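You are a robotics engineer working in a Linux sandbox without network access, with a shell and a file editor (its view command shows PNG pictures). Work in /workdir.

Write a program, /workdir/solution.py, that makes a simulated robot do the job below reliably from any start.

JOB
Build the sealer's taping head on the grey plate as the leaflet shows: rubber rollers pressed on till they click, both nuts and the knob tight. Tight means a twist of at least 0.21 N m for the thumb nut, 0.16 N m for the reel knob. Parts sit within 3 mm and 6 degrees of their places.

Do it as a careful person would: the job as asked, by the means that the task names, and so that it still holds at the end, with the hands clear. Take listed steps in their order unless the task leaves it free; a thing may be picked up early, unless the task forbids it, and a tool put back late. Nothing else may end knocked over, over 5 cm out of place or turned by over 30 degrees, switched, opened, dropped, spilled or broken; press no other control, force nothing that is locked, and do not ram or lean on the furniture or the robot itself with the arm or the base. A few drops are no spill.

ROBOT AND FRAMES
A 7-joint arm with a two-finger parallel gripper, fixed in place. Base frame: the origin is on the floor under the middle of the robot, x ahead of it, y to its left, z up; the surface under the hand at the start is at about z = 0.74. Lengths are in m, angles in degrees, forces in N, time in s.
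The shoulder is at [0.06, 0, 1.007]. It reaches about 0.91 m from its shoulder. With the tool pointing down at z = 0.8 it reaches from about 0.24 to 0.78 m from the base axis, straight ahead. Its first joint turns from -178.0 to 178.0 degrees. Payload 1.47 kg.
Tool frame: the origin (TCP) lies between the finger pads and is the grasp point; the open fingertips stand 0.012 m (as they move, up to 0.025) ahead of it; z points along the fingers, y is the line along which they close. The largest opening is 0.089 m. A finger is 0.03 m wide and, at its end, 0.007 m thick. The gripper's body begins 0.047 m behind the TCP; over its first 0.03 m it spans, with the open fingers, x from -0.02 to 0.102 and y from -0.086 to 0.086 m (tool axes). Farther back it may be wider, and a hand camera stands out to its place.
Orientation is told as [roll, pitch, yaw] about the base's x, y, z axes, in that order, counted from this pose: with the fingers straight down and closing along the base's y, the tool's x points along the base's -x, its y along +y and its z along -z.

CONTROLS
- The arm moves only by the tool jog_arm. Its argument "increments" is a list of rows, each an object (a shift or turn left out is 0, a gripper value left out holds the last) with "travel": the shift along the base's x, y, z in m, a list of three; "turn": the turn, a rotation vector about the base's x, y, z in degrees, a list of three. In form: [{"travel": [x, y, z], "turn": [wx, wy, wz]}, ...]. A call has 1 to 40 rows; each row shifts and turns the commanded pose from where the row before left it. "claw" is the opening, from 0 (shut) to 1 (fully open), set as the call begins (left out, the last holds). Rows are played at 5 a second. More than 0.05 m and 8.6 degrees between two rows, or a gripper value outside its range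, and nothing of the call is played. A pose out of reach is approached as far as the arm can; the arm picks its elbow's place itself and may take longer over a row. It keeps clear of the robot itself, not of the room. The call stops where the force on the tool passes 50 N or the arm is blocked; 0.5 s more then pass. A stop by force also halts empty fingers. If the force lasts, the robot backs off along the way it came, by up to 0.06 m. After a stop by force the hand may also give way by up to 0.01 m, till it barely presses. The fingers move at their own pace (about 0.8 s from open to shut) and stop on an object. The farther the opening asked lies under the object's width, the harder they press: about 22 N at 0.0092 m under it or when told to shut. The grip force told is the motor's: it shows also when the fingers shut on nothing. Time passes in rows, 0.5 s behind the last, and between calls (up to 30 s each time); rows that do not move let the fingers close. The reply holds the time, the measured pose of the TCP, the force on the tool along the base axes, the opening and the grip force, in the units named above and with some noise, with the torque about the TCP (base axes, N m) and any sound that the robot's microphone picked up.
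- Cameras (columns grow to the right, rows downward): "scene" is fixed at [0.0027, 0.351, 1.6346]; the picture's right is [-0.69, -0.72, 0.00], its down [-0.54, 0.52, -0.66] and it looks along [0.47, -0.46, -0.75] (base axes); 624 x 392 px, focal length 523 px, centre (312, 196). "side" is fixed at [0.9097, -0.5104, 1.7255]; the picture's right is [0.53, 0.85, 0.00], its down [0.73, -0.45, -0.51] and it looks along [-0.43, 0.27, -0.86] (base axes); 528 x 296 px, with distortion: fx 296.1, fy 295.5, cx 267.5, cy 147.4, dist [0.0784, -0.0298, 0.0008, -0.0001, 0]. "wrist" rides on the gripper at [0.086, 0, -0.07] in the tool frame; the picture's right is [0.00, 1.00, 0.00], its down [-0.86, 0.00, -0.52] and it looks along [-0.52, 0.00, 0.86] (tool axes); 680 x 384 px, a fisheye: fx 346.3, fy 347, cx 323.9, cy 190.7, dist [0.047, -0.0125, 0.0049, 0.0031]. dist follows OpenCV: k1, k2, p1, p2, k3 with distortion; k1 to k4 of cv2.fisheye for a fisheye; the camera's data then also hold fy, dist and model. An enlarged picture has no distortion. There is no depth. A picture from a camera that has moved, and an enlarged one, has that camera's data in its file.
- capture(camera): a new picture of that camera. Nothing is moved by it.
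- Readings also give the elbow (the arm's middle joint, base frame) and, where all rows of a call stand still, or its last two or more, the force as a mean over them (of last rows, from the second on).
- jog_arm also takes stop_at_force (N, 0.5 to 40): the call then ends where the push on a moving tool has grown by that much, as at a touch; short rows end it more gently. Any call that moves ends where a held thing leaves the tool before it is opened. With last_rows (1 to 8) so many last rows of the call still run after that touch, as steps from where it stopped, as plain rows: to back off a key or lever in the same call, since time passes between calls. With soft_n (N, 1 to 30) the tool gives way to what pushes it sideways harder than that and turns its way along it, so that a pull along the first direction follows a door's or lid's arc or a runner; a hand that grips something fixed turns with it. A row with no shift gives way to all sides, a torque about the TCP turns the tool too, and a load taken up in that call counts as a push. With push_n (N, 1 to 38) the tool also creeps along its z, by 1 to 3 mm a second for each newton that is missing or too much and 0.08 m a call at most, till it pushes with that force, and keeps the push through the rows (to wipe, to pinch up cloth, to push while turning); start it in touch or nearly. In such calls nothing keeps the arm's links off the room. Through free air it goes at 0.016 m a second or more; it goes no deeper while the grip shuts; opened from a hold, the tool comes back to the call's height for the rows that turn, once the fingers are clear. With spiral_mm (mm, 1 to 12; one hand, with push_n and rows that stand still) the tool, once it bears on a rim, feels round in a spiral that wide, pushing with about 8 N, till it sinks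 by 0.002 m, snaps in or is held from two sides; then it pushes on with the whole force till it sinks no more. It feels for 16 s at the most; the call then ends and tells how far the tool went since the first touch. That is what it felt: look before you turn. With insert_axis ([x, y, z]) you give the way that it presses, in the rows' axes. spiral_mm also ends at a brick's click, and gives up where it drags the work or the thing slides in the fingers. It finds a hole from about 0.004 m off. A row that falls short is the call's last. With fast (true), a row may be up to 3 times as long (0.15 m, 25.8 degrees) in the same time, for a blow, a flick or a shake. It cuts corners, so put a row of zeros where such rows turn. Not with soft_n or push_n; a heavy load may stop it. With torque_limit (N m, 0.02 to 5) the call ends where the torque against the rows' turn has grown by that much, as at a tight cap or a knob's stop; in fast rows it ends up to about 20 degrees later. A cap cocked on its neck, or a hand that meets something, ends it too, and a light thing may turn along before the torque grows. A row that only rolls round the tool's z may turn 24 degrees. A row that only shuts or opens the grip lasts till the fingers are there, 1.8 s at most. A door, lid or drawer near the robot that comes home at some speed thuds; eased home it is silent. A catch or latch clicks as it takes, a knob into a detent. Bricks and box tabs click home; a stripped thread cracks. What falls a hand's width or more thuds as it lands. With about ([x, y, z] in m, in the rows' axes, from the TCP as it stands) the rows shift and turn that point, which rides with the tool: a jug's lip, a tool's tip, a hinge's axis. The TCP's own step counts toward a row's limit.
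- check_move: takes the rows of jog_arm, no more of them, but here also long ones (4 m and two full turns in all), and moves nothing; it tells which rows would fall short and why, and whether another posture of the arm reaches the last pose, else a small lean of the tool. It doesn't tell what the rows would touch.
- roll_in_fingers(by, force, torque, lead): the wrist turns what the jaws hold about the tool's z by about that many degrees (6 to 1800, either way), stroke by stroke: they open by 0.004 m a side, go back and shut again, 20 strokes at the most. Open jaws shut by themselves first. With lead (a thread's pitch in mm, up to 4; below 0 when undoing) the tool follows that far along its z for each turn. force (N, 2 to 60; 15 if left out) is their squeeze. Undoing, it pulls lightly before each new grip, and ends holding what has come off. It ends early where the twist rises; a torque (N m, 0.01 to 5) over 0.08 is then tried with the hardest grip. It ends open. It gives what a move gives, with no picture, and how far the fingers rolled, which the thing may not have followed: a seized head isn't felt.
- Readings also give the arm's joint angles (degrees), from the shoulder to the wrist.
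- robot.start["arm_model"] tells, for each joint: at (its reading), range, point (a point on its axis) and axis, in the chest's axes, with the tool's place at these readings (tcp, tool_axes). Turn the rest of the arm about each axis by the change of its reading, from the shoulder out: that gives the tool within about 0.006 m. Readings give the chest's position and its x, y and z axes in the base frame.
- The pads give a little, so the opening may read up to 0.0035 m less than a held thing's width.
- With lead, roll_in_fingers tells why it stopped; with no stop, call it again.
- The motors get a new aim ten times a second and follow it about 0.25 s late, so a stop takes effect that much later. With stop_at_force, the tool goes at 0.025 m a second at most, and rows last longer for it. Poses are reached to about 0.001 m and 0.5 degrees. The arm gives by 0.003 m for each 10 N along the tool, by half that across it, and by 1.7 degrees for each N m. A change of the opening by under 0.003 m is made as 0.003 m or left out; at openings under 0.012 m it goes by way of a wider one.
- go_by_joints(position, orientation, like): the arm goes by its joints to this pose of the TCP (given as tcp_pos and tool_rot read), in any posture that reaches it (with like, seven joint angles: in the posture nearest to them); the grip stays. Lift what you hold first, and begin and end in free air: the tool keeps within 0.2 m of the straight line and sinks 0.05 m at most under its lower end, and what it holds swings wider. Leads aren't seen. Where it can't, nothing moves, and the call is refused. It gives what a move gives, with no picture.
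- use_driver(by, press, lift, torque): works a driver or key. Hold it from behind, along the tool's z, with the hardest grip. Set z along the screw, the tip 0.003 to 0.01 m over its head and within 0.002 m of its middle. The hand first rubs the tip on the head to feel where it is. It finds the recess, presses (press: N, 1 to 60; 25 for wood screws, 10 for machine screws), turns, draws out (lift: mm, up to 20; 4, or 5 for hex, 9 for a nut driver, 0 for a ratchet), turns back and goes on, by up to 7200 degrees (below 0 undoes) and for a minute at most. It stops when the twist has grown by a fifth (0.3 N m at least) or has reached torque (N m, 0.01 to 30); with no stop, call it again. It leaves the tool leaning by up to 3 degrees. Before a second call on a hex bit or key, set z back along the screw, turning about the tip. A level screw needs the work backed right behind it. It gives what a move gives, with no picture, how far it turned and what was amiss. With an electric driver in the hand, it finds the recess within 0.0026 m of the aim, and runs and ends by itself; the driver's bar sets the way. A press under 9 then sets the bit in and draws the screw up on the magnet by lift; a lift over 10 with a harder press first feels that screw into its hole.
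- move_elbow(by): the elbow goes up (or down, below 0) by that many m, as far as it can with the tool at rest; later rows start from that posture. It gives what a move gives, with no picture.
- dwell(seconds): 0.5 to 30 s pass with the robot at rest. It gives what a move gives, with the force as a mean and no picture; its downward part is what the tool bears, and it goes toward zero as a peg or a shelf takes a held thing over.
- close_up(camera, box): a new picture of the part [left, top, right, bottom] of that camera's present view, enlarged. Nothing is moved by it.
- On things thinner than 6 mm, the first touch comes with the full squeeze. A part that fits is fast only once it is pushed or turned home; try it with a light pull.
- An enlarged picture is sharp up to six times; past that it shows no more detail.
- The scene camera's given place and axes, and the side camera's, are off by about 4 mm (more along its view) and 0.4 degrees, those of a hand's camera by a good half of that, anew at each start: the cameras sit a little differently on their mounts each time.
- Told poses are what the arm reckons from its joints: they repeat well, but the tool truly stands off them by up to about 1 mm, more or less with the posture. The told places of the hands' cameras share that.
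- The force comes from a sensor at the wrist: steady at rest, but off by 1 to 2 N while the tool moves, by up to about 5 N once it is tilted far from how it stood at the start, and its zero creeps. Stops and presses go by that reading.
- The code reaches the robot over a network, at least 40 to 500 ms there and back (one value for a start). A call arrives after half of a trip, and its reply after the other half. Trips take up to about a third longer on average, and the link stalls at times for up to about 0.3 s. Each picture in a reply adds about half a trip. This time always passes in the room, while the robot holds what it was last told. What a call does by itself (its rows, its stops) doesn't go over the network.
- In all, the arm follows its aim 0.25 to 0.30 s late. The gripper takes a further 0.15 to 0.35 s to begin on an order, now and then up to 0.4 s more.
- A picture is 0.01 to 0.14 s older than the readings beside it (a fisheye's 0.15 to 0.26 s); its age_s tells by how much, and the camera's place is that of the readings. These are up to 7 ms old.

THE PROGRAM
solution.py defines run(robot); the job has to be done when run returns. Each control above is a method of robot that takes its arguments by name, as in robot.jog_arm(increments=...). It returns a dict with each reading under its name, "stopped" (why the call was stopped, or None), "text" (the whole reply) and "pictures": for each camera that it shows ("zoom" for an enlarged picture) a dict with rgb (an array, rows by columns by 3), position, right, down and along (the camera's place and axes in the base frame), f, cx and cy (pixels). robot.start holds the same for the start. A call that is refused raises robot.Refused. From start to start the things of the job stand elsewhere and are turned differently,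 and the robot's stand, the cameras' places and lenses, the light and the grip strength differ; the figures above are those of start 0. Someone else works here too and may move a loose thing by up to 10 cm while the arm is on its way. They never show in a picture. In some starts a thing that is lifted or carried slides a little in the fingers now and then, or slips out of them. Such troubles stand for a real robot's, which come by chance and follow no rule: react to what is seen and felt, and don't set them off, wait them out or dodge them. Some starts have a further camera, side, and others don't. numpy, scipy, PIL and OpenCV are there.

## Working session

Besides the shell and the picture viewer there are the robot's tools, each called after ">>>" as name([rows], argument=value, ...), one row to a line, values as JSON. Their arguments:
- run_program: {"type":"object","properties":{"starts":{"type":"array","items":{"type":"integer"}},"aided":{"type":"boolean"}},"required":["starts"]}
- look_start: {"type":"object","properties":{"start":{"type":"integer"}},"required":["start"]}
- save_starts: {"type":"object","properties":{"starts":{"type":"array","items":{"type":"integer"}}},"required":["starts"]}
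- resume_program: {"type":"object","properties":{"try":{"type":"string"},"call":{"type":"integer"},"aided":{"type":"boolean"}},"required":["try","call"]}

Start 0 reads:
clock: 0.0
tcp_pos: [0.3138, -0.3493, 1.0579]
tool_rot: [0.0, 0.0, 0.0]
force: [0.0, 0.0, 0.0]
torque: [0.0, 0.0, 0.0]
gripper_width: 0.0889
grip_force: 0.0
joint angles: [-52.6, -9.3, -1.2, 112.0, -0.2, 77.3, 126.2]
elbow: [0.062, -0.0041, 1.305]
chest position: [-0.0, -0.0001, 1.007]
chest axes: [[1.0, -0.0002, 0.0], [0.0002, 1.0, 0.0], [0.0, 0.0, 1.0]]
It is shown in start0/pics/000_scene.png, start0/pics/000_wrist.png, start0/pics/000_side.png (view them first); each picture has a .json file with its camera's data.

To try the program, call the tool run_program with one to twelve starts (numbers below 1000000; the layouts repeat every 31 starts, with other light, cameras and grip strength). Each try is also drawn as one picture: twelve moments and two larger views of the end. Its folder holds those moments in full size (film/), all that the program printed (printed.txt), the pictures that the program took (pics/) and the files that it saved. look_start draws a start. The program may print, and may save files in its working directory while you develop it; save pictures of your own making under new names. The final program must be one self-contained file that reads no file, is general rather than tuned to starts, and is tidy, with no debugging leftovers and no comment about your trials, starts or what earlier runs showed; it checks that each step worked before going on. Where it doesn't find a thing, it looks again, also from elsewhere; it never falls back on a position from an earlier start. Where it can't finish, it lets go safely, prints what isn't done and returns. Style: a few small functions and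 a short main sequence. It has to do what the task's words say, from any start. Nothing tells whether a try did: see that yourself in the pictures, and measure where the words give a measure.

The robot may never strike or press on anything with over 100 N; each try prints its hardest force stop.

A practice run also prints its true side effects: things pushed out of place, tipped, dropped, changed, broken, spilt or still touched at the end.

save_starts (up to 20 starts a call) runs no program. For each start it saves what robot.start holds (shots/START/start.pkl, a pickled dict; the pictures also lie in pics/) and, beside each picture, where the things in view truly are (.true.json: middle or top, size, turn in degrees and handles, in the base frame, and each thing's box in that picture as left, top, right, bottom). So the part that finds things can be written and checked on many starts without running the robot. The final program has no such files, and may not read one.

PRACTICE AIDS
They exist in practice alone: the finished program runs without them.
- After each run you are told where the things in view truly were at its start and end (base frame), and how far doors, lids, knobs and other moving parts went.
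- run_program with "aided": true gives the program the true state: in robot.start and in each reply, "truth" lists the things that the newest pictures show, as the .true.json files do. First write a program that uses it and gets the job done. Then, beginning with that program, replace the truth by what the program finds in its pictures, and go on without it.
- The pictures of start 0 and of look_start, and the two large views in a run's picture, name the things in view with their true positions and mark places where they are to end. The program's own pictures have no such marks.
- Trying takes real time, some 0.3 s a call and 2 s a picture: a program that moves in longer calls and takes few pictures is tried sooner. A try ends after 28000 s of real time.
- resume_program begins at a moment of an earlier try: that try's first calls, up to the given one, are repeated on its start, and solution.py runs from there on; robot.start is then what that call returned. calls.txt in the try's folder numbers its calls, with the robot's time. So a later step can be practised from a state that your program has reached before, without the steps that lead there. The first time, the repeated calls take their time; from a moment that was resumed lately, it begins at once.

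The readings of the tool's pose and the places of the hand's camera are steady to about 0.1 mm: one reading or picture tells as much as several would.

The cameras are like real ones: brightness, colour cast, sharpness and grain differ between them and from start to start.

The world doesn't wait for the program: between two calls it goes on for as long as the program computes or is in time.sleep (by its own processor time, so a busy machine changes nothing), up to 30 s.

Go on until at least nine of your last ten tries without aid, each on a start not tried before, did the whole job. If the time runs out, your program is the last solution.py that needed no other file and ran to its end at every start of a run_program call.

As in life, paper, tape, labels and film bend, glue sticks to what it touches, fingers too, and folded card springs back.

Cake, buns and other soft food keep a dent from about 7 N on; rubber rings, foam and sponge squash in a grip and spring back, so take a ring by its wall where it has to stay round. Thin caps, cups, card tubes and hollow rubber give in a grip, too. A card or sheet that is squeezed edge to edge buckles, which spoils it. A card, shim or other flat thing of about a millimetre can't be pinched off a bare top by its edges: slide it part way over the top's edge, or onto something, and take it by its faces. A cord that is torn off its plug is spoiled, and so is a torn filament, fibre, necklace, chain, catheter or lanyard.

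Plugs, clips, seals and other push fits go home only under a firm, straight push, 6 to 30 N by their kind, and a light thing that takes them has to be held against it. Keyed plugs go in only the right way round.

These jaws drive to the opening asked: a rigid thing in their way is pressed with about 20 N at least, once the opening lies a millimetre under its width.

```bash
cd /workdir; ls -laR . | head -50; cat start0/pics/*.json; nproc; free -g; python3 -c "import cv2, numpy, scipy; print(cv2.__version__, numpy.__version__, scipy.__version__)"
```

```text
.:
total 16
drwxr-xr-x  4 agent agent 4096 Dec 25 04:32 .
drwxr-xr-x 22 root  root  4096 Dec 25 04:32 ..
drwxr-xr-x  2 agent agent 4096 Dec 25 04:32 pics
drwxr-xr-x  3 agent agent 4096 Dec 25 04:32 start0

./pics:
total 8
drwxr-xr-x 2 agent agent 4096 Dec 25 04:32 .
drwxr-xr-x 4 agent agent 4096 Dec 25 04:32 ..

./start0:
total 12
drwxr-xr-x 3 agent agent 4096 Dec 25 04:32 .
drwxr-xr-x 4 agent agent 4096 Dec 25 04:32 ..
drwxr-xr-x 2 agent agent 4096 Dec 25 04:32 pics

./start0/pics:
total 1056
drwxr-xr-x 2 agent agent   4096 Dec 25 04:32 .
drwxr-xr-x 3 agent agent   4096 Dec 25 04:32 ..
-rw-r--r-- 1 agent agent    197 Jan  1  1970 000_scene.json
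-rw-r--r-- 1 agent agent 400719 Jan  1  1970 000_scene.png
-rw-r--r-- 1 agent agent    277 Jan  1  1970 000_side.json
-rw-r--r-- 1 agent agent 247541 Jan  1  1970 000_side.png
-rw-r--r-- 1 agent agent    267 Jan  1  1970 000_wrist.json
-rw-r--r-- 1 agent agent 407342 Jan  1  1970 000_wrist.png
{"position": [0.0027, 0.351, 1.6346], "right": [-0.6941, -0.7198, 0.0], "down": [-0.5419, 0.5225, -0.6583], "along": [0.4738, -0.4569, -0.7528], "f": 523.0, "cx": 312.0, "cy": 196.0, "age_s": 0.09}{"position": [0.9097, -0.5104, 1.7255], "right": [0.5255, 0.8508, 0.0], "down": [0.7322, -0.4523, -0.5093], "along": [-0.4333, 0.2676, -0.8606], "f": 296.1, "cx": 267.5, "cy": 147.4, "fy": 295.5, "dist": [0.0784, -0.0298, 0.0008, -0.0001, 0], "model": "radial", "age_s": 0.087}{"position": [0.2284, -0.3502, 1.1286], "right": [0.0024, 1.0, 0.0017], "down": [0.856, -0.0029, 0.517], "along": [0.517, 0.0001, -0.856], "f": 346.3, "cx": 323.9, "cy": 190.7, "fy": 347.0, "dist": [0.047, -0.0125, 0.0049, 0.0031], "model": "fisheye", "age_s": 0.194}2
               total        used        free      shared  buff/cache   available
Mem:               3           0           3           0           0           3
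Swap:              0           0           0
4.12.0 2.3.5 1.16.1
```

View /workdir/start0/pics/000_scene.png

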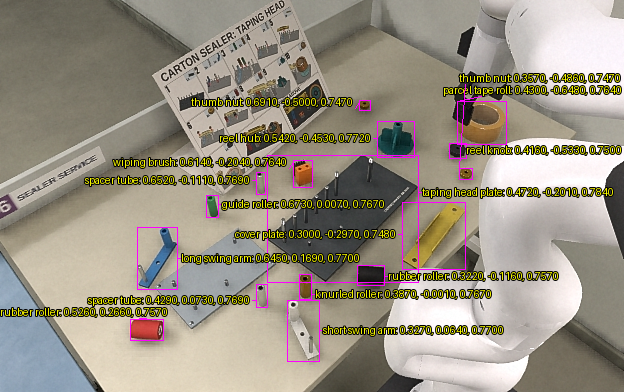

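View /workdir/start0/pics/000_wrist.png

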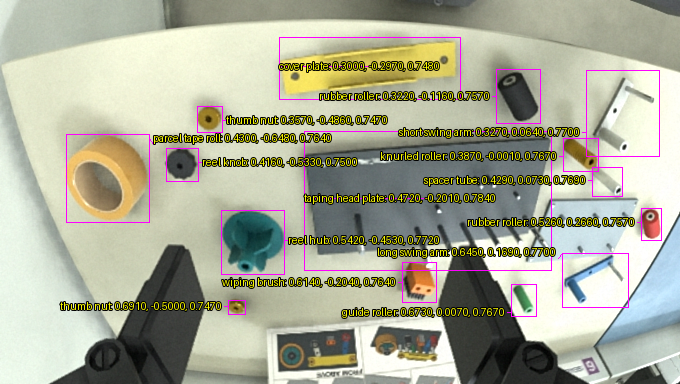

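View /workdir/start0/pics/000_side.png

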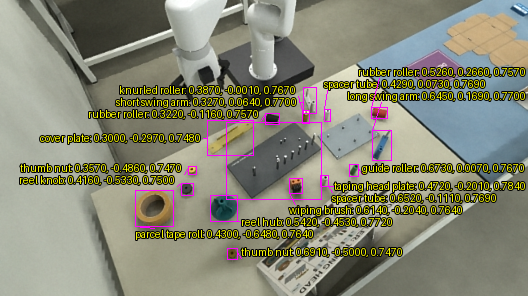

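>>> save_starts(starts=[0,1,2,3,4,5,6,7,8,9,10,11,12,13,14,15,16,17,18,19])

```text
shots/0: start.pkl, pics/000_scene.true.json, pics/000_wrist.true.json, pics/000_side.true.json
shots/1: start.pkl, pics/000_scene.true.json, pics/000_wrist.true.json, pics/000_side.true.json
shots/2: start.pkl, pics/000_scene.true.json, pics/000_wrist.true.json, pics/000_side.true.json
shots/3: start.pkl, pics/000_scene.true.json, pics/000_wrist.true.json, pics/000_side.true.json
shots/4: start.pkl, pics/000_scene.true.json, pics/000_wrist.true.json, pics/000_side.true.json
shots/5: start.pkl, pics/000_scene.true.json, pics/000_wrist.true.json, pics/000_side.true.json
shots/6: start.pkl, pics/000_scene.true.json, pics/000_wrist.true.json, pics/000_side.true.json
shots/7: start.pkl, pics/000_scene.true.json, pics/000_wrist.true.json, pics/000_side.true.json
shots/8: start.pkl, pics/000_scene.true.json, pics/000_wrist.true.json, pics/000_side.true.json
shots/9: start.pkl, pics/000_scene.true.json, pics/000_wrist.true.json, pics/000_side.true.json
shots/10: start.pkl, pics/000_scene.true.json, pics/000_wrist.true.json, pics/000_side.true.json
shots/11: start.pkl, pics/000_scene.true.json, pics/000_wrist.true.json, pics/000_side.true.json
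shots/12: start.pkl, pics/000_scene.true.json, pics/000_wrist.true.json, pics/000_side.true.json
shots/13: start.pkl, pics/000_scene.true.json, pics/000_wrist.true.json, pics/000_side.true.json
shots/14: start.pkl, pics/000_scene.true.json, pics/000_wrist.true.json, pics/000_side.true.json
shots/15: start.pkl, pics/000_scene.true.json, pics/000_wrist.true.json, pics/000_side.true.json
shots/16: start.pkl, pics/000_scene.true.json, pics/000_wrist.true.json, pics/000_side.true.json
shots/17: start.pkl, pics/000_scene.true.json, pics/000_wrist.true.json, pics/000_side.true.json
shots/18: start.pkl, pics/000_scene.true.json, pics/000_wrist.true.json, pics/000_side.true.json
shots/19: start.pkl, pics/000_scene.true.json, pics/000_wrist.true.json, pics/000_side.true.json
```

```bash
cd /workdir; cat > solution.py <<'E'
import numpy as np, pickle
def run(robot):
    s = robot.start
    print({k:v for k,v in s.items() if k!='pictures'})
    r = robot.close_up(camera='scene', box=[140,0,350,170])
    print(r['text'])
    print({k:v for k,v in r.items() if k!='pictures'})
    for k,v in r['pictures'].items(): print(k, {a:(b if a!='rgb' else b.shape) for a,b in v.items()})
    r = robot.close_up(camera='scene', box=[150,30,260,110])
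    r = robot.close_up(camera='scene', box=[230,10,340,90])
    r = robot.close_up(camera='scene', box=[170,90,280,170])
    r = robot.close_up(camera='scene', box=[240,70,350,150])
    r = robot.close_up(camera='scene', box=[260,150,430,290])
    r = robot.close_up(camera='scene', box=[130,210,330,370])
    r = robot.close_up(camera='wrist', box=[290,110,560,280])
E
```

```text
(no output)
```

>>> run_program(starts=[0], aided=true)

```text
start 0: the program ran to its end; ended at 1 s after 8 calls; force stops 0; side effects: none; picture: runs/002_start0/film.png
truly, at the start (base frame, m): taping head plate middle [0.472, -0.201, 0.784], turned -84.0 degrees; long swing arm middle [0.645, 0.169, 0.77], turned 117.0 degrees; short swing arm middle [0.327, 0.064, 0.77], turned 162.0 degrees; knurled roller middle [0.387, -0.001, 0.767], turned 75.0 degrees; guide roller middle [0.673, 0.007, 0.767], turned 72.0 degrees; spacer tube middle [0.429, 0.073, 0.769], turned 41.0 degrees; spacer tube middle [0.652, -0.111, 0.769], turned 155.0 degrees; wiping brush middle [0.614, -0.204, 0.764], turned 73.0 degrees; cover plate middle [0.3, -0.297, 0.748], turned 98.0 degrees; reel hub middle [0.542, -0.453, 0.772], turned -61.0 degrees; parcel tape roll middle [0.43, -0.648, 0.764], turned -97.0 degrees; rubber roller middle [0.526, 0.266, 0.757], turned 131.0 degrees; rubber roller middle [0.322, -0.116, 0.757], turned -54.0 degrees; thumb nut middle [0.691, -0.5, 0.747], turned -18.0 degrees; thumb nut middle [0.357, -0.486, 0.747], turned -112.0 degrees; reel knob middle [0.416, -0.533, 0.75], turned 74.0 degrees
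truly, at the end (base frame, m): taping head plate middle [0.472, -0.201, 0.784], turned -84.0 degrees; long swing arm middle [0.645, 0.169, 0.77], turned 117.0 degrees; short swing arm middle [0.327, 0.064, 0.77], turned 162.0 degrees; knurled roller middle [0.387, -0.001, 0.767], turned 75.0 degrees; guide roller middle [0.673, 0.007, 0.767], turned 72.0 degrees; spacer tube middle [0.429, 0.073, 0.769], turned 41.0 degrees; spacer tube middle [0.652, -0.111, 0.769], turned 155.0 degrees; wiping brush middle [0.614, -0.204, 0.764], turned 73.0 degrees; cover plate middle [0.3, -0.297, 0.748], turned 98.0 degrees; reel hub middle [0.542, -0.453, 0.772], turned -61.0 degrees; parcel tape roll middle [0.43, -0.648, 0.764], turned -97.0 degrees; rubber roller middle [0.526, 0.266, 0.757], turned 131.0 degrees; rubber roller middle [0.322, -0.116, 0.757], turned -54.0 degrees; thumb nut middle [0.691, -0.5, 0.747], turned -18.0 degrees; thumb nut middle [0.357, -0.486, 0.747], turned -112.0 degrees; reel knob middle [0.416, -0.533, 0.75], turned 74.0 degrees
, 0.784], 'size': [0.33, 0.16, 0.088], 'yaw': -84.0, 'tilt': 0, 'foot_top_z': [0.74, 0.828]}, {'name': 'long swing arm', 'centre': [0.645, 0.169, 0.77], 'size': [0.114, 0.022, 0.06], 'yaw': 117.0, 'tilt': 0, 'foot_top_z': [0.74, 0.8]}, {'name': 'short swing arm', 'centre': [0.327, 0.064, 0.77], 'size': [0.096, 0.022, 0.06], 'yaw': 162.0, 'tilt': 0, 'foot_top_z': [0.74, 0.8]}, {'name': 'knurled roller', 'centre': [0.387, -0.001, 0.767], 'size': [0.022, 0.022, 0.055], 'yaw': 75.0, 'tilt': 0, 'foot_top_z': [0.74, 0.795]}, {'name': 'guide roller', 'centre': [0.673, 0.007, 0.767], 'size': [0.019, 0.019, 0.055], 'yaw': 72.0, 'tilt': 0, 'foot_top_z': [0.74, 0.795]}, {'name': 'spacer tube', 'centre': [0.429, 0.073, 0.769], 'size':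 [0.016, 0.016, 0.058], 'yaw': 41.0, 'tilt': 0, 'foot_top_z': [0.74, 0.798]}, {'name': 'spacer tube', 'centre': [0.652, -0.111, 0.769], 'size': [0.016, 0.016, 0.058], 'yaw': 155.0, 'tilt': 0, 'foot_top_z': [0.74, 0.798]}, {'name': 'wiping brush', 'centre': [0.614, -0.204, 0.764], 'size': [0.034, 0.034, 0.048], 'yaw': 73.0, 'tilt': 0, 'foot_top_z': [0.74, 0.788]}, {'name': 'cover plate', 'centre': [0.3, -0.297, 0.748], 'size': [0.198, 0.04, 0.016], 'yaw': 98.0, 'tilt': 0, 'foot_top_z': [0.74, 0.756]}, {'name': 'reel hub', 'centre': [0.542, -0.453, 0.772], 'size': [0.092, 0.092, 0.064], 'yaw': -61.0, 'tilt': 0, 'foot_top_z': [0.74, 0.804]}, {'name': 'parcel tape roll', 'centre': [0.43, -0.648, 0.764], 'size': [0.108, 0.108, 0.048], 'yaw': -97.0, 'tilt': 0, 'foot_top_z': [0.74, 0.788]}, {'name': 'rubber roller', 'centre': [0.526, 0.266, 0.757], 'size': [0.034, 0.034, 0.05], 'yaw': 131.0, 'tilt': 90, 'foot_top_z': [0.74, 0.774]}, {'name': 'rubber roller', 'centre': [0.322, -0.116, 0.757], 'size': [0.034, 0.034, 0.05], 'yaw': -54.0, 'tilt': 90, 'foot_top_z': [0.74, 0.774]}, {'name': 'thumb nut', 'centre': [0.691, -0.5, 0.747], 'size': [0.028, 0.028, 0.015], 'yaw': -18.0, 'tilt': 0, 'foot_top_z': [0.74, 0.755]}, {'name': 'thumb nut', 'centre': [0.357, -0.486, 0.747], 'size': [0.028, 0.028, 0.015], 'yaw': -112.0, 'tilt': 0, 'foot_top_z': [0.74, 0.755]}, {'name': 'reel knob', 'centre': [0.416, -0.533, 0.75], 'size': [0.04, 0.04, 0.02], 'yaw': 74.0, 'tilt': 0, 'foot_top_z': [0.74, 0.76]}]}
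zoom {'position': array([0.0027, 0.351 , 1.6346]), 'right': array([-0.6941, -0.7198,  0.    ]), 'down': array([-0.5419,  0.5225, -0.6583]), 'along': array([ 0.4738, -0.4569, -0.7528]), 'f': 1206.0, 'cx': 466.5, 'cy': 452.0, 'age_s': 0.084, 'rgb': (392, 624, 3)}
```

```bash
cd /workdir; ls -R runs/002_start0; cat runs/002_start0/printed.txt | head -c 9000; echo; cat runs/002_start0/calls.txt; cat shots/0/pics/000_scene.true.json
```

```text
runs/002_start0:
calls.txt
film
film.png
pics
printed.txt
solution.py

runs/002_start0/film:
00_0s.png
01_0s.png
02_0s.png
03_0s.png
04_0s.png
05_0s.png
06_1s.png
07_1s.png
08_1s.png
09_1s.png
10_1s.png
11_1s.png

runs/002_start0/pics:
000_scene.json
000_scene.png
000_side.json
000_side.png
000_wrist.json
000_wrist.png
001_zoom.json
001_zoom.png
002_zoom.json
002_zoom.png
003_zoom.json
003_zoom.png
004_zoom.json
004_zoom.png
005_zoom.json
005_zoom.png
006_zoom.json
006_zoom.png
007_zoom.json
007_zoom.png
008_zoom.json
008_zoom.png
{'stopped': None, 'text': 'clock: 0.0\ntcp_pos: [0.3138, -0.3493, 1.0579]\ntool_rot: [0.0, 0.0, 0.0]\nforce: [0.0, 0.0, 0.0]\ntorque: [0.0, 0.0, 0.0]\ngripper_width: 0.0889\ngrip_force: 0.0\njoint angles: [-52.6, -9.3, -1.2, 112.0, -0.2, 77.3, 126.2]\nelbow: [0.062, -0.0041, 1.305]\nchest position: [-0.0, -0.0001, 1.007]\nchest axes: [[1.0, -0.0002, 0.0], [0.0002, 1.0, 0.0], [0.0, 0.0, 1.0]]', 'clock': 0.0, 'tcp_pos': [0.3138, -0.3493, 1.0579], 'tool_rot': [0.0, 0.0, 0.0], 'force': [0.0, 0.0, 0.0], 'torque': [0.0, 0.0, 0.0], 'gripper_width': 0.0889, 'grip_force': 0.0, 'joint angles': [-52.6, -9.3, -1.2, 112.0, -0.2, 77.3, 126.2], 'elbow': [0.062, -0.0041, 1.305], 'chest position': [-0.0, -0.0001, 1.007], 'chest axes': [[1.0, -0.0002, 0.0], [0.0002, 1.0, 0.0], [0.0, 0.0, 1.0]], 'truth': [{'name': 'taping head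 plate', 'centre': [0.472, -0.201, 0.784], 'size': [0.33, 0.16, 0.088], 'yaw': -84.0, 'tilt': 0, 'foot_top_z': [0.74, 0.828]}, {'name': 'long swing arm', 'centre': [0.645, 0.169, 0.77], 'size': [0.114, 0.022, 0.06], 'yaw': 117.0, 'tilt': 0, 'foot_top_z': [0.74, 0.8]}, {'name': 'short swing arm', 'centre': [0.327, 0.064, 0.77], 'size': [0.096, 0.022, 0.06], 'yaw': 162.0, 'tilt': 0, 'foot_top_z': [0.74, 0.8]}, {'name': 'knurled roller', 'centre': [0.387, -0.001, 0.767], 'size': [0.022, 0.022, 0.055], 'yaw': 75.0, 'tilt': 0, 'foot_top_z': [0.74, 0.795]}, {'name': 'guide roller', 'centre': [0.673, 0.007, 0.767], 'size': [0.019, 0.019, 0.055], 'yaw': 72.0, 'tilt': 0, 'foot_top_z': [0.74, 0.795]}, {'name': 'spacer tube', 'centre': [0.429, 0.073, 0.769], 'size': [0.016, 0.016, 0.058], 'yaw': 41.0, 'tilt': 0, 'foot_top_z': [0.74, 0.798]}, {'name': 'spacer tube', 'centre': [0.652, -0.111, 0.769], 'size': [0.016, 0.016, 0.058], 'yaw': 155.0, 'tilt': 0, 'foot_top_z': [0.74, 0.798]}, {'name': 'wiping brush', 'centre': [0.614, -0.204, 0.764], 'size': [0.034, 0.034, 0.048], 'yaw': 73.0, 'tilt': 0, 'foot_top_z': [0.74, 0.788]}, {'name': 'cover plate', 'centre': [0.3, -0.297, 0.748], 'size': [0.198, 0.04, 0.016], 'yaw': 98.0, 'tilt': 0, 'foot_top_z': [0.74, 0.756]}, {'name': 'reel hub', 'centre': [0.542, -0.453, 0.772], 'size': [0.092, 0.092, 0.064], 'yaw': -61.0, 'tilt': 0, 'foot_top_z': [0.74, 0.804]}, {'name': 'parcel tape roll', 'centre': [0.43, -0.648, 0.764], 'size': [0.108, 0.108, 0.048], 'yaw': -97.0, 'tilt': 0, 'foot_top_z': [0.74, 0.788]}, {'name': 'rubber roller', 'centre': [0.526, 0.266, 0.757], 'size': [0.034, 0.034, 0.05], 'yaw': 131.0, 'tilt': 90, 'foot_top_z': [0.74, 0.774]}, {'name': 'rubber roller', 'centre': [0.322, -0.116, 0.757], 'size': [0.034, 0.034, 0.05], 'yaw':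 -54.0, 'tilt': 90, 'foot_top_z': [0.74, 0.774]}, {'name': 'thumb nut', 'centre': [0.691, -0.5, 0.747], 'size': [0.028, 0.028, 0.015], 'yaw': -18.0, 'tilt': 0, 'foot_top_z': [0.74, 0.755]}, {'name': 'thumb nut', 'centre': [0.357, -0.486, 0.747], 'size': [0.028, 0.028, 0.015], 'yaw': -112.0, 'tilt': 0, 'foot_top_z': [0.74, 0.755]}, {'name': 'reel knob', 'centre': [0.416, -0.533, 0.75], 'size': [0.04, 0.04, 0.02], 'yaw': 74.0, 'tilt': 0, 'foot_top_z': [0.74, 0.76]}], 'arm_model': {'at': [-52.65, -9.27, -1.23, 112.02, -0.17, 77.28, 126.2], 'range': [[-175.0, 175.0], [-116.0, 118.0], [-175.0, 175.0], [-3.0, 181.0], [-175.0, 175.0], [-95.0, 178.0], [-175.0, 175.0]], 'point': [[0.06, 0.0, 0.0], [0.06, 0.0, 0.0], [0.0313, 0.0375, 0.2892], [0.0619, -0.0043, 0.2976], [0.269, -0.2879, 0.2976], [0.269, -0.2879, 0.2976], [0.3139, -0.3492, 0.2006]], 'axis': [[0.0, 0.0, 1.0], [0.7949, 0.6067, 0.0], [-0.0978, 0.1281, 0.9869], [0.8076, 0.5898, 0.0035], [0.5758, -0.7872, -0.2207], [0.8072, 0.5903, 0.0005], [0.0001, 0.0006, -1.0]], 'slides': [False, False, False, False, False, False, False], 'tcp': [0.3139, -0.3491, 0.0508], 'tool_axes': [[-1.0, 0.0004, -0.0001], [0.0004, 1.0, 0.0006], [0.0001, 0.0006, -1.0]]}}
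2.31 times; it has an f, cx and cy of its own
{'stopped': None, 'text': '2.31 times; it has an f, cx and cy of its own', '2.31 times; it has an f, cx and cy of its own': '', 'truth': [{'name': 'taping head plate', 'centre': [0.472, -0.201, 0.784], 'size': [0.33, 0.16, 0.088], 'yaw': -84.0, 'tilt': 0, 'foot_top_z': [0.74, 0.828]}, {'name': 'long swing arm', 'centre': [0.645, 0.169, 0.77], 'size': [0.114, 0.022, 0.06], 'yaw': 117.0, 'tilt': 0, 'foot_top_z': [0.74, 0.8]}, {'name': 'short swing arm', 'centre': [0.327, 0.064, 0.77], 'size': [0.096, 0.022, 0.06], 'yaw': 162.0, 'tilt': 0, 'foot_top_z': [0.74, 0.8]}, {'name': 'knurled roller', 'centre': [0.387, -0.001, 0.767], 'size': [0.022, 0.022, 0.055], 'yaw': 75.0, 'tilt': 0, 'foot_top_z': [0.74, 0.795]}, {'name': 'guide roller', 'centre': [0.673, 0.007, 0.767], 'size': [0.019, 0.019, 0.055], 'yaw': 72.0, 'tilt': 0, 'foot_top_z': [0.74, 0.795]}, {'name': 'spacer tube', 'centre': [0.429, 0.073, 0.769], 'size': [0.016, 0.016, 0.058], 'yaw': 41.0, 'tilt': 0, 'foot_top_z': [0.74, 0.798]}, {'name': 'spacer tube', 'centre': [0.652, -0.111, 0.769], 'size': [0.016, 0.016, 0.058], 'yaw': 155.0, 'tilt': 0, 'foot_top_z': [0.74, 0.798]}, {'name': 'wiping brush', 'centre': [0.614, -0.204, 0.764], 'size': [0.034, 0.034, 0.048], 'yaw': 73.0, 'tilt': 0, 'foot_top_z': [0.74, 0.788]}, {'name': 'cover plate', 'centre': [0.3, -0.297, 0.748], 'size': [0.198, 0.04, 0.016], 'yaw': 98.0, 'tilt': 0, 'foot_top_z': [0.74, 0.756]}, {'name': 'reel hub', 'centre': [0.542, -0.453, 0.772], 'size': [0.092, 0.092, 0.064], 'yaw': -61.0, 'tilt': 0, 'foot_top_z': [0.74, 0.804]}, {'name': 'parcel tape roll', 'centre': [0.43, -0.648, 0.764], 'size': [0.108, 0.108, 0.048], 'yaw': -97.0, 'tilt': 0, 'foot_top_z': [0.74, 0.788]}, {'name': 'rubber roller', 'centre':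 [0.526, 0.266, 0.757], 'size': [0.034, 0.034, 0.05], 'yaw': 131.0, 'tilt': 90, 'foot_top_z': [0.74, 0.774]}, {'name': 'rubber roller', 'centre': [0.322, -0.116, 0.757], 'size': [0.034, 0.034, 0.05], 'yaw': -54.0, 'tilt': 90, 'foot_top_z': [0.74, 0.774]}, {'name': 'thumb nut', 'centre': [0.691, -0.5, 0.747], 'size': [0.028, 0.028, 0.015], 'yaw': -18.0, 'tilt': 0, 'foot_top_z': [0.74, 0.755]}, {'name': 'thumb nut', 'centre': [0.357, -0.486, 0.747], 'size': [0.028, 0.028, 0.015], 'yaw': -112.0, 'tilt': 0, 'foot_top_z': [0.74, 0.755]}, {'name': 'reel knob', 'centre': [0.416, -0.533, 0.75], 'size': [0.04, 0.04, 0.02], 'yaw': 74.0, 'tilt': 0, 'foot_top_z': [0.74, 0.76]}]}
zoom {'position': array([0.0027, 0.351 , 1.6346]), 'right': array([-0.6941, -0.7198,  0.    ]), 'down': array([-0.5419,  0.5225, -0.6583]), 'along': array([ 0.4738, -0.4569, -0.7528]), 'f': 1206.0, 'cx': 466.5, 'cy': 452.0, 'age_s': 0.084, 'rgb': (392, 624, 3)}

1 0.1 s close_up
2 0.2 s close_up
3 0.2 s close_up
4 0.3 s close_up
5 0.4 s close_up
6 0.5 s close_up
7 0.6 s close_up
8 0.7 s close_up
{"time_s": 0.0, "things": [{"name": "taping head plate", "centre": [0.472, -0.201, 0.784], "size": [0.33, 0.16, 0.088], "yaw": -84.0, "tilt": 0, "foot_top_z": [0.74, 0.828], "box": [267, 155, 418, 282]}, {"name": "long swing arm", "centre": [0.645, 0.169, 0.77], "size": [0.114, 0.022, 0.06], "yaw": 117.0, "tilt": 0, "foot_top_z": [0.74, 0.8], "box": [137, 227, 177, 289]}, {"name": "short swing arm", "centre": [0.327, 0.064, 0.77], "size": [0.096, 0.022, 0.06], "yaw": 162.0, "tilt": 0, "foot_top_z": [0.74, 0.8], "box": [287, 300, 319, 361]}, {"name": "knurled roller", "centre": [0.387, -0.001, 0.767], "size": [0.022, 0.022, 0.055], "yaw": 75.0, "tilt": 0, "foot_top_z": [0.74, 0.795], "box": [299, 274, 311, 299]}, {"name":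 "guide roller", "centre": [0.673, 0.007, 0.767], "size": [0.019, 0.019, 0.055], "yaw": 72.0, "tilt": 0, "foot_top_z": [0.74, 0.795], "box": [206, 195, 218, 217]}, {"name": "spacer tube", "centre": [0.429, 0.073, 0.769], "size": [0.016, 0.016, 0.058], "yaw": 41.0, "tilt": 0, "foot_top_z": [0.74, 0.798], "box": [256, 284, 267, 307]}, {"name": "spacer tube", "centre": [0.652, -0.111, 0.769], "size": [0.016, 0.016, 0.058], "yaw": 155.0, "tilt": 0, "foot_top_z": [0.74, 0.798], "box": [256, 172, 265, 194]}, {"name": "wiping brush", "centre": [0.614, -0.204, 0.764], "size": [0.034, 0.034, 0.048], "yaw": 73.0, "tilt": 0, "foot_top_z": [0.74, 0.788], "box": [293, 160, 312, 187]}, {"name": "cover plate", "centre": [0.3, -0.297, 0.748], "size": [0.198, 0.04, 0.016], "yaw": 98.0, "tilt": 0, "foot_top_z": [0.74, 0.756], "box": [402, 202, 465, 269]}, {"name": "reel hub", "centre": [0.542, -0.453, 0.772], "size": [0.092, 0.092, 0.064], "yaw": -61.0, "tilt": 0, "foot_top_z": [0.74, 0.804], "box": [377, 121, 414, 157]}, {"name": "parcel tape roll", "centre": [0.43, -0.648, 0.764], "size": [0.108, 0.108, 0.048], "yaw": -97.0, "tilt": 0, "foot_top_z": [0.74, 0.788], "box": [457, 101, 506, 144]}, {"name": "rubber roller", "centre": [0.526, 0.266, 0.757], "size": [0.034, 0.034, 0.05], "yaw": 131.0, "tilt": 90, "foot_top_z": [0.74, 0.774], "box": [130, 319, 163, 340]}, {"name": "rubber roller", "centre": [0.322, -0.116, 0.757], "size": [0.034, 0.034, 0.05], "yaw": -54.0, "tilt": 90, "foot_top_z": [0.74, 0.774], "box": [357, 265, 384, 285]}, {"name": "thumb nut", "centre": [0.691, -0.5, 0.747], "size": [0.028, 0.028, 0.015], "yaw": -18.0, "tilt": 0, "foot_top_z": [0.74, 0.755], "box": [359, 100, 370, 110]}, {"name": "thumb nut", "centre": [0.357, -0.486, 0.747], "size": [0.028, 0.028, 0.015],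 "yaw": -112.0, "tilt": 0, "foot_top_z": [0.74, 0.755], "box": [459, 168, 472, 179]}, {"name": "reel knob", "centre": [0.416, -0.533, 0.75], "size": [0.04, 0.04, 0.02], "yaw": 74.0, "tilt": 0, "foot_top_z": [0.74, 0.76], "box": [449, 143, 466, 158]}]}
```

View /workdir/runs/002_start0/pics/001_zoom.png

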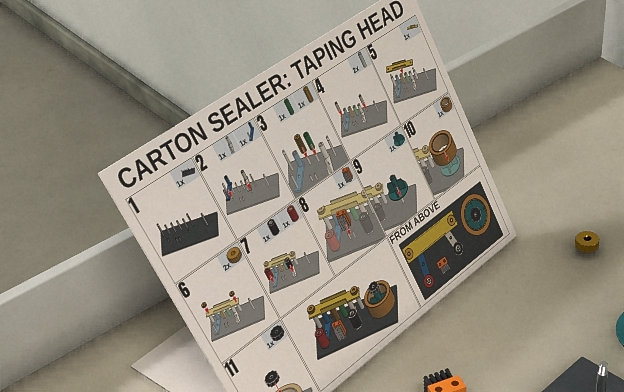

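View /workdir/runs/002_start0/pics/006_zoom.png

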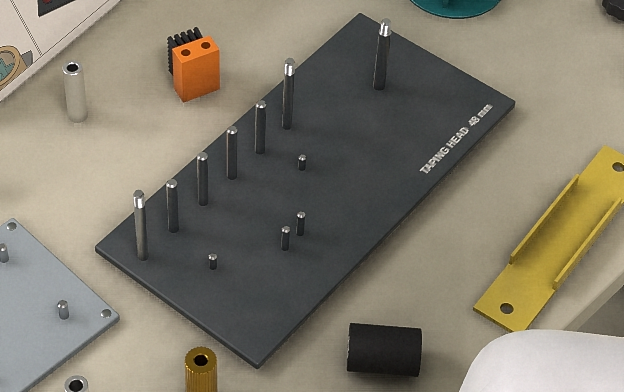

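View /workdir/runs/002_start0/pics/007_zoom.png

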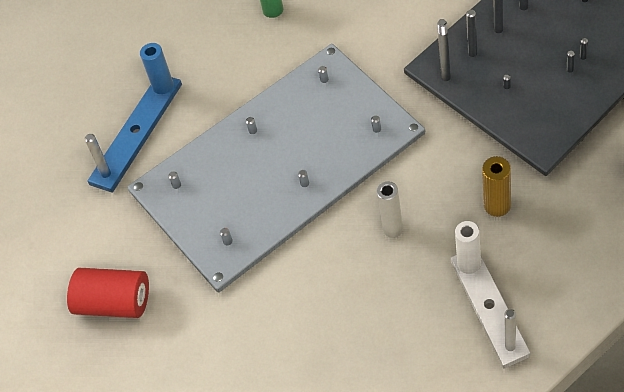

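View /workdir/runs/002_start0/pics/008_zoom.png

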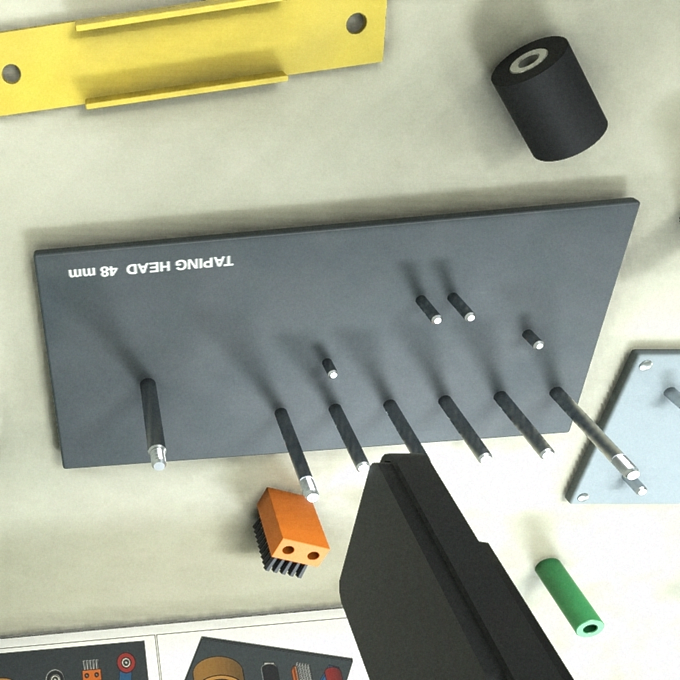

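View /workdir/runs/002_start0/film.png

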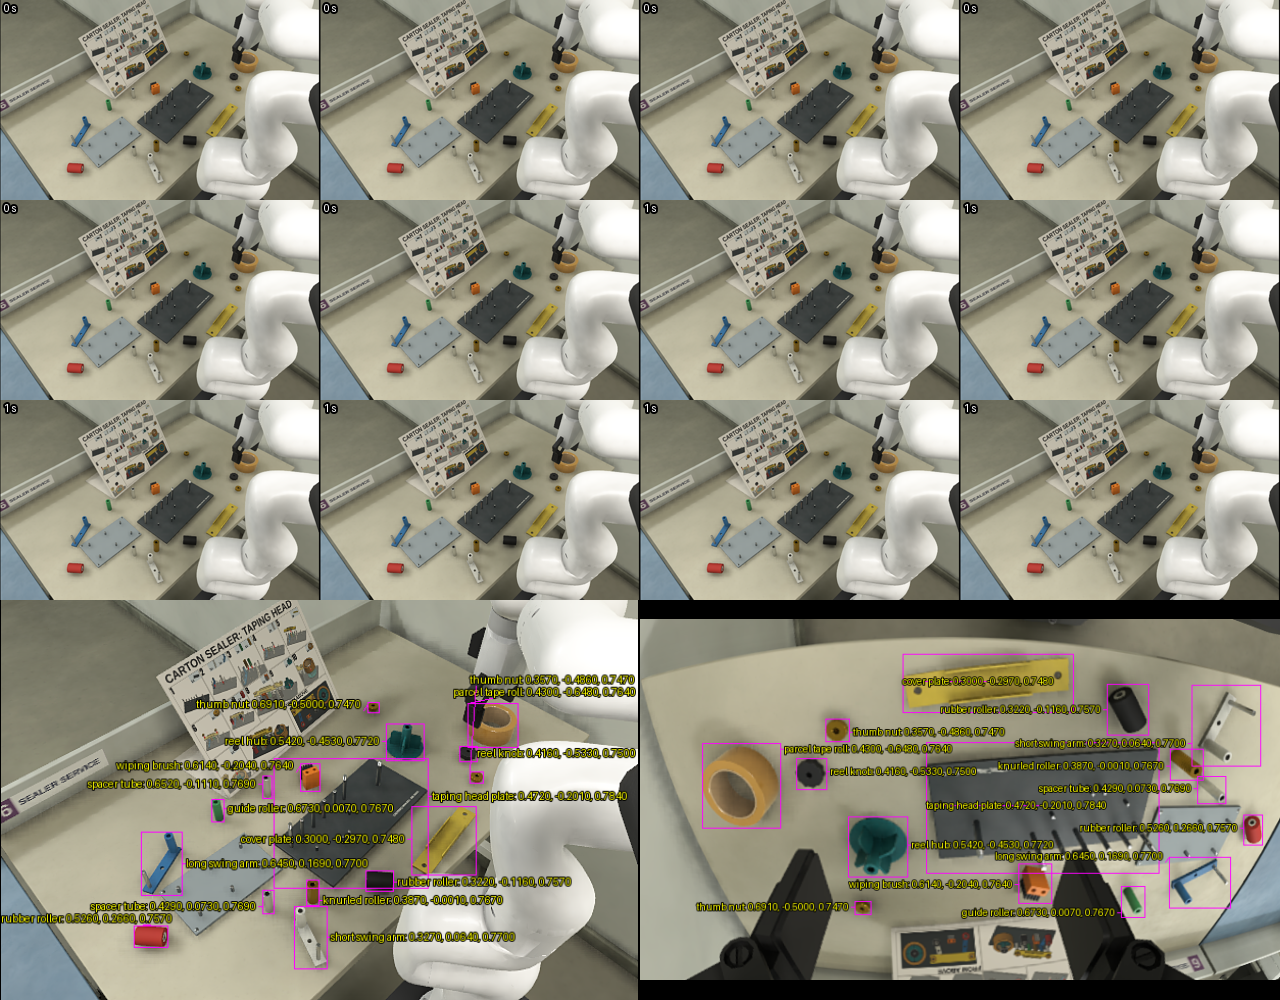

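>>> save_starts(starts=[31,32,33,34,35,36,37,38,39,40,41,42,43,44,45,46,47,48,49,50])

```text
shots/31: start.pkl, pics/000_scene.true.json, pics/000_wrist.true.json, pics/000_side.true.json
shots/32: start.pkl, pics/000_scene.true.json, pics/000_wrist.true.json, pics/000_side.true.json
shots/33: start.pkl, pics/000_scene.true.json, pics/000_wrist.true.json, pics/000_side.true.json
shots/34: start.pkl, pics/000_scene.true.json, pics/000_wrist.true.json, pics/000_side.true.json
shots/35: start.pkl, pics/000_scene.true.json, pics/000_wrist.true.json, pics/000_side.true.json
shots/36: start.pkl, pics/000_scene.true.json, pics/000_wrist.true.json, pics/000_side.true.json
shots/37: start.pkl, pics/000_scene.true.json, pics/000_wrist.true.json, pics/000_side.true.json
shots/38: start.pkl, pics/000_scene.true.json, pics/000_wrist.true.json, pics/000_side.true.json
shots/39: start.pkl, pics/000_scene.true.json, pics/000_wrist.true.json, pics/000_side.true.json
shots/40: start.pkl, pics/000_scene.true.json, pics/000_wrist.true.json, pics/000_side.true.json
shots/41: start.pkl, pics/000_scene.true.json, pics/000_wrist.true.json, pics/000_side.true.json
shots/42: start.pkl, pics/000_scene.true.json, pics/000_wrist.true.json, pics/000_side.true.json
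shots/43: start.pkl, pics/000_scene.true.json, pics/000_wrist.true.json, pics/000_side.true.json
shots/44: start.pkl, pics/000_scene.true.json, pics/000_wrist.true.json, pics/000_side.true.json
shots/45: start.pkl, pics/000_scene.true.json, pics/000_wrist.true.json, pics/000_side.true.json
shots/46: start.pkl, pics/000_scene.true.json, pics/000_wrist.true.json, pics/000_side.true.json
shots/47: start.pkl, pics/000_scene.true.json, pics/000_wrist.true.json, pics/000_side.true.json
shots/48: start.pkl, pics/000_scene.true.json, pics/000_wrist.true.json, pics/000_side.true.json
shots/49: start.pkl, pics/000_scene.true.json, pics/000_wrist.true.json, pics/000_side.true.json
shots/50: start.pkl, pics/000_scene.true.json, pics/000_wrist.true.json, pics/000_side.true.json
```

```bash
cd /workdir; mkdir -p tmp; cat > tools.py <<'E'
import pickle, numpy as np, cv2, json, glob, os
def load(s): return pickle.load(open(f'/workdir/shots/{s}/start.pkl','rb'))
def montage(ims, cols, path, scale=1.0, labels=None):
    h=max(i.shape[0] for i in ims); w=max(i.shape[1] for i in ims)
    rows=(len(ims)+cols-1)//cols
    M=np.zeros((rows*h,cols*w,3),np.uint8)
    for k,i in enumerate(ims):
        i=np.ascontiguousarray(i).copy()
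        if labels: cv2.putText(i,str(labels[k]),(5,22),0,0.7,(255,0,255),2)
        M[k//cols*h:k//cols*h+i.shape[0],k%cols*w:k%cols*w+i.shape[1]]=i
    if scale!=1: M=cv2.resize(M,None,fx=scale,fy=scale,interpolation=cv2.INTER_AREA if scale<1 else cv2.INTER_CUBIC)
    cv2.imwrite(path,M[...,::-1])
def rd(p): return cv2.imread(p)[...,::-1]
E
python3 - <<'E'
from tools import *
for a in (0,1):
    S=list(range(a*9+1,a*9+10))
    montage([load(s)['pictures']['scene']['rgb'] for s in S],3,f'tmp/m{a}.png',labels=S)
for s in range(20):
    d=load(s); print(s,d['tcp_pos'],d['tool_rot'],list(d['pictures']),d['chest position'],d['pictures']['scene']['position'],d['pictures']['scene']['f'],d['pictures']['wrist']['rgb'].shape,d['pictures']['wrist']['f'])
E
```

```text
0 [0.3138, -0.3493, 1.0579] [0.0, 0.0, 0.0] ['scene', 'wrist', 'side'] [-0.0, -0.0001, 1.007] [0.0027 0.351  1.6346] 523.0 (384, 680, 3) 346.3
1 [0.4467, 0.1215, 1.0356] [0.0, 0.0, 0.0] ['scene', 'wrist', 'side'] [0.0, -0.0, 1.0071] [-0.345   0.3554  1.5633] 408.1 (384, 680, 3) 346.3
2 [0.3914, -0.0148, 1.076] [0.0, 0.2, -0.1] ['scene', 'wrist', 'side'] [-0.0001, -0.0, 1.0069] [0.1501 0.6669 1.6398] 432.8 (384, 680, 3) 346.3
3 [0.1601, -0.3403, 1.0044] [0.1, 0.0, -0.1] ['scene', 'wrist', 'side'] [0.0001, 0.0001, 1.007] [0.0259 0.681  1.9539] 538.5 (384, 680, 3) 346.3
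4 [0.3965, -0.2389, 1.0461] [0.0, 0.0, 0.0] ['scene', 'wrist', 'side'] [-0.0001, 0.0001, 1.0071] [0.019  0.4468 1.586 ] 455.6 (384, 680, 3) 346.3
5 [0.3845, 0.1215, 1.087] [0.0, 0.0, 0.1] ['scene', 'wrist', 'side'] [-0.0001, 0.0, 1.007] [-0.4106  0.8568  1.6462] 538.5 (384, 680, 3) 346.3
6 [0.3992, -0.1874, 1.0445] [0.0, 0.0, -0.1] ['scene', 'wrist', 'side'] [-0.0001, 0.0002, 1.0071] [ 0.9894 -0.494   1.7195] 538.5 (384, 680, 3) 346.3
7 [0.4001, 0.3534, 1.0845] [0.0, 0.0, 0.0] ['scene', 'wrist', 'side'] [0.0001, 0.0002, 1.007] [-0.3845  0.5038  1.5213] 444.2 (384, 680, 3) 346.3
8 [0.1354, 0.3534, 1.0465] [0.0, 0.0, 0.0] ['scene', 'wrist', 'side'] [-0.0002, -0.0001, 1.007] [-0.2223  0.8603  1.514 ] 411.4 (384, 680, 3) 346.3
9 [0.4188, 0.0273, 1.0815] [0.2, 0.0, 0.1] ['scene', 'wrist', 'side'] [0.0001, -0.0001, 1.0071] [-0.031   0.7029  1.5914] 381.6 (384, 680, 3) 346.3
10 [0.3742, 0.1153, 1.0487] [0.0, 0.0, 0.0] ['scene', 'wrist', 'side'] [-0.0001, -0.0001, 1.007] [ 0.1263 -0.7834  1.7035] 391.7 (384, 680, 3) 346.3
11 [0.378, -0.1025, 1.0747] [0.0, 0.0, -0.1] ['scene', 'wrist', 'side'] [0.0001, -0.0, 1.0071] [0.0959 0.6829 1.4264] 433.0 (384, 680, 3) 346.3
12 [0.3716, -0.3343, 1.0327] [0.0, 0.0, -0.1] ['scene', 'wrist', 'side'] [0.0001, -0.0002, 1.0071] [0.2439 0.3601 1.6568] 386.2 (384, 680, 3) 346.3
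13 [0.2495, -0.346, 1.0201] [0.1, -0.1, -0.1] ['scene', 'wrist', 'side'] [-0.0, 0.0001, 1.007] [0.0406 0.514  1.6587] 480.4 (384, 680, 3) 346.3
14 [0.3898, -0.0423, 1.074] [-0.1, -0.1, 0.4] ['scene', 'wrist', 'side'] [-0.0, -0.0, 1.0072] [-0.2581  0.659   1.4703] 423.8 (384, 680, 3) 346.3
15 [0.3818, 0.0617, 1.0817] [0.0, 0.0, 0.0] ['scene', 'wrist', 'side'] [0.0002, 0.0, 1.0069] [-0.48    0.6812  1.8092] 538.5 (384, 680, 3) 346.3
16 [0.3866, 0.0964, 1.0779] [-0.1, 0.1, 0.3] ['scene', 'wrist', 'side'] [-0.0001, -0.0001, 1.0072] [-0.5447  0.6663  1.6099] 538.5 (384, 680, 3) 346.3
17 [0.3941, 0.0998, 1.0995] [0.0, 0.1, 0.0] ['scene', 'wrist', 'side'] [0.0, -0.0001, 1.0071] [-0.1126  0.5569  1.4499] 527.9 (384, 680, 3) 346.3
18 [0.3088, 0.32, 1.0619] [0.0, 0.0, 0.0] ['scene', 'wrist', 'side'] [0.0001, -0.0001, 1.0072] [-0.8678  0.5291  1.8427] 538.5 (384, 680, 3) 346.3
19 [0.3665, 0.0707, 1.1065] [0.0, 0.0, 0.0] ['scene', 'wrist', 'side'] [0.0, -0.0001, 1.007] [-0.3374  0.4818  1.529 ] 432.0 (384, 680, 3) 346.3
```

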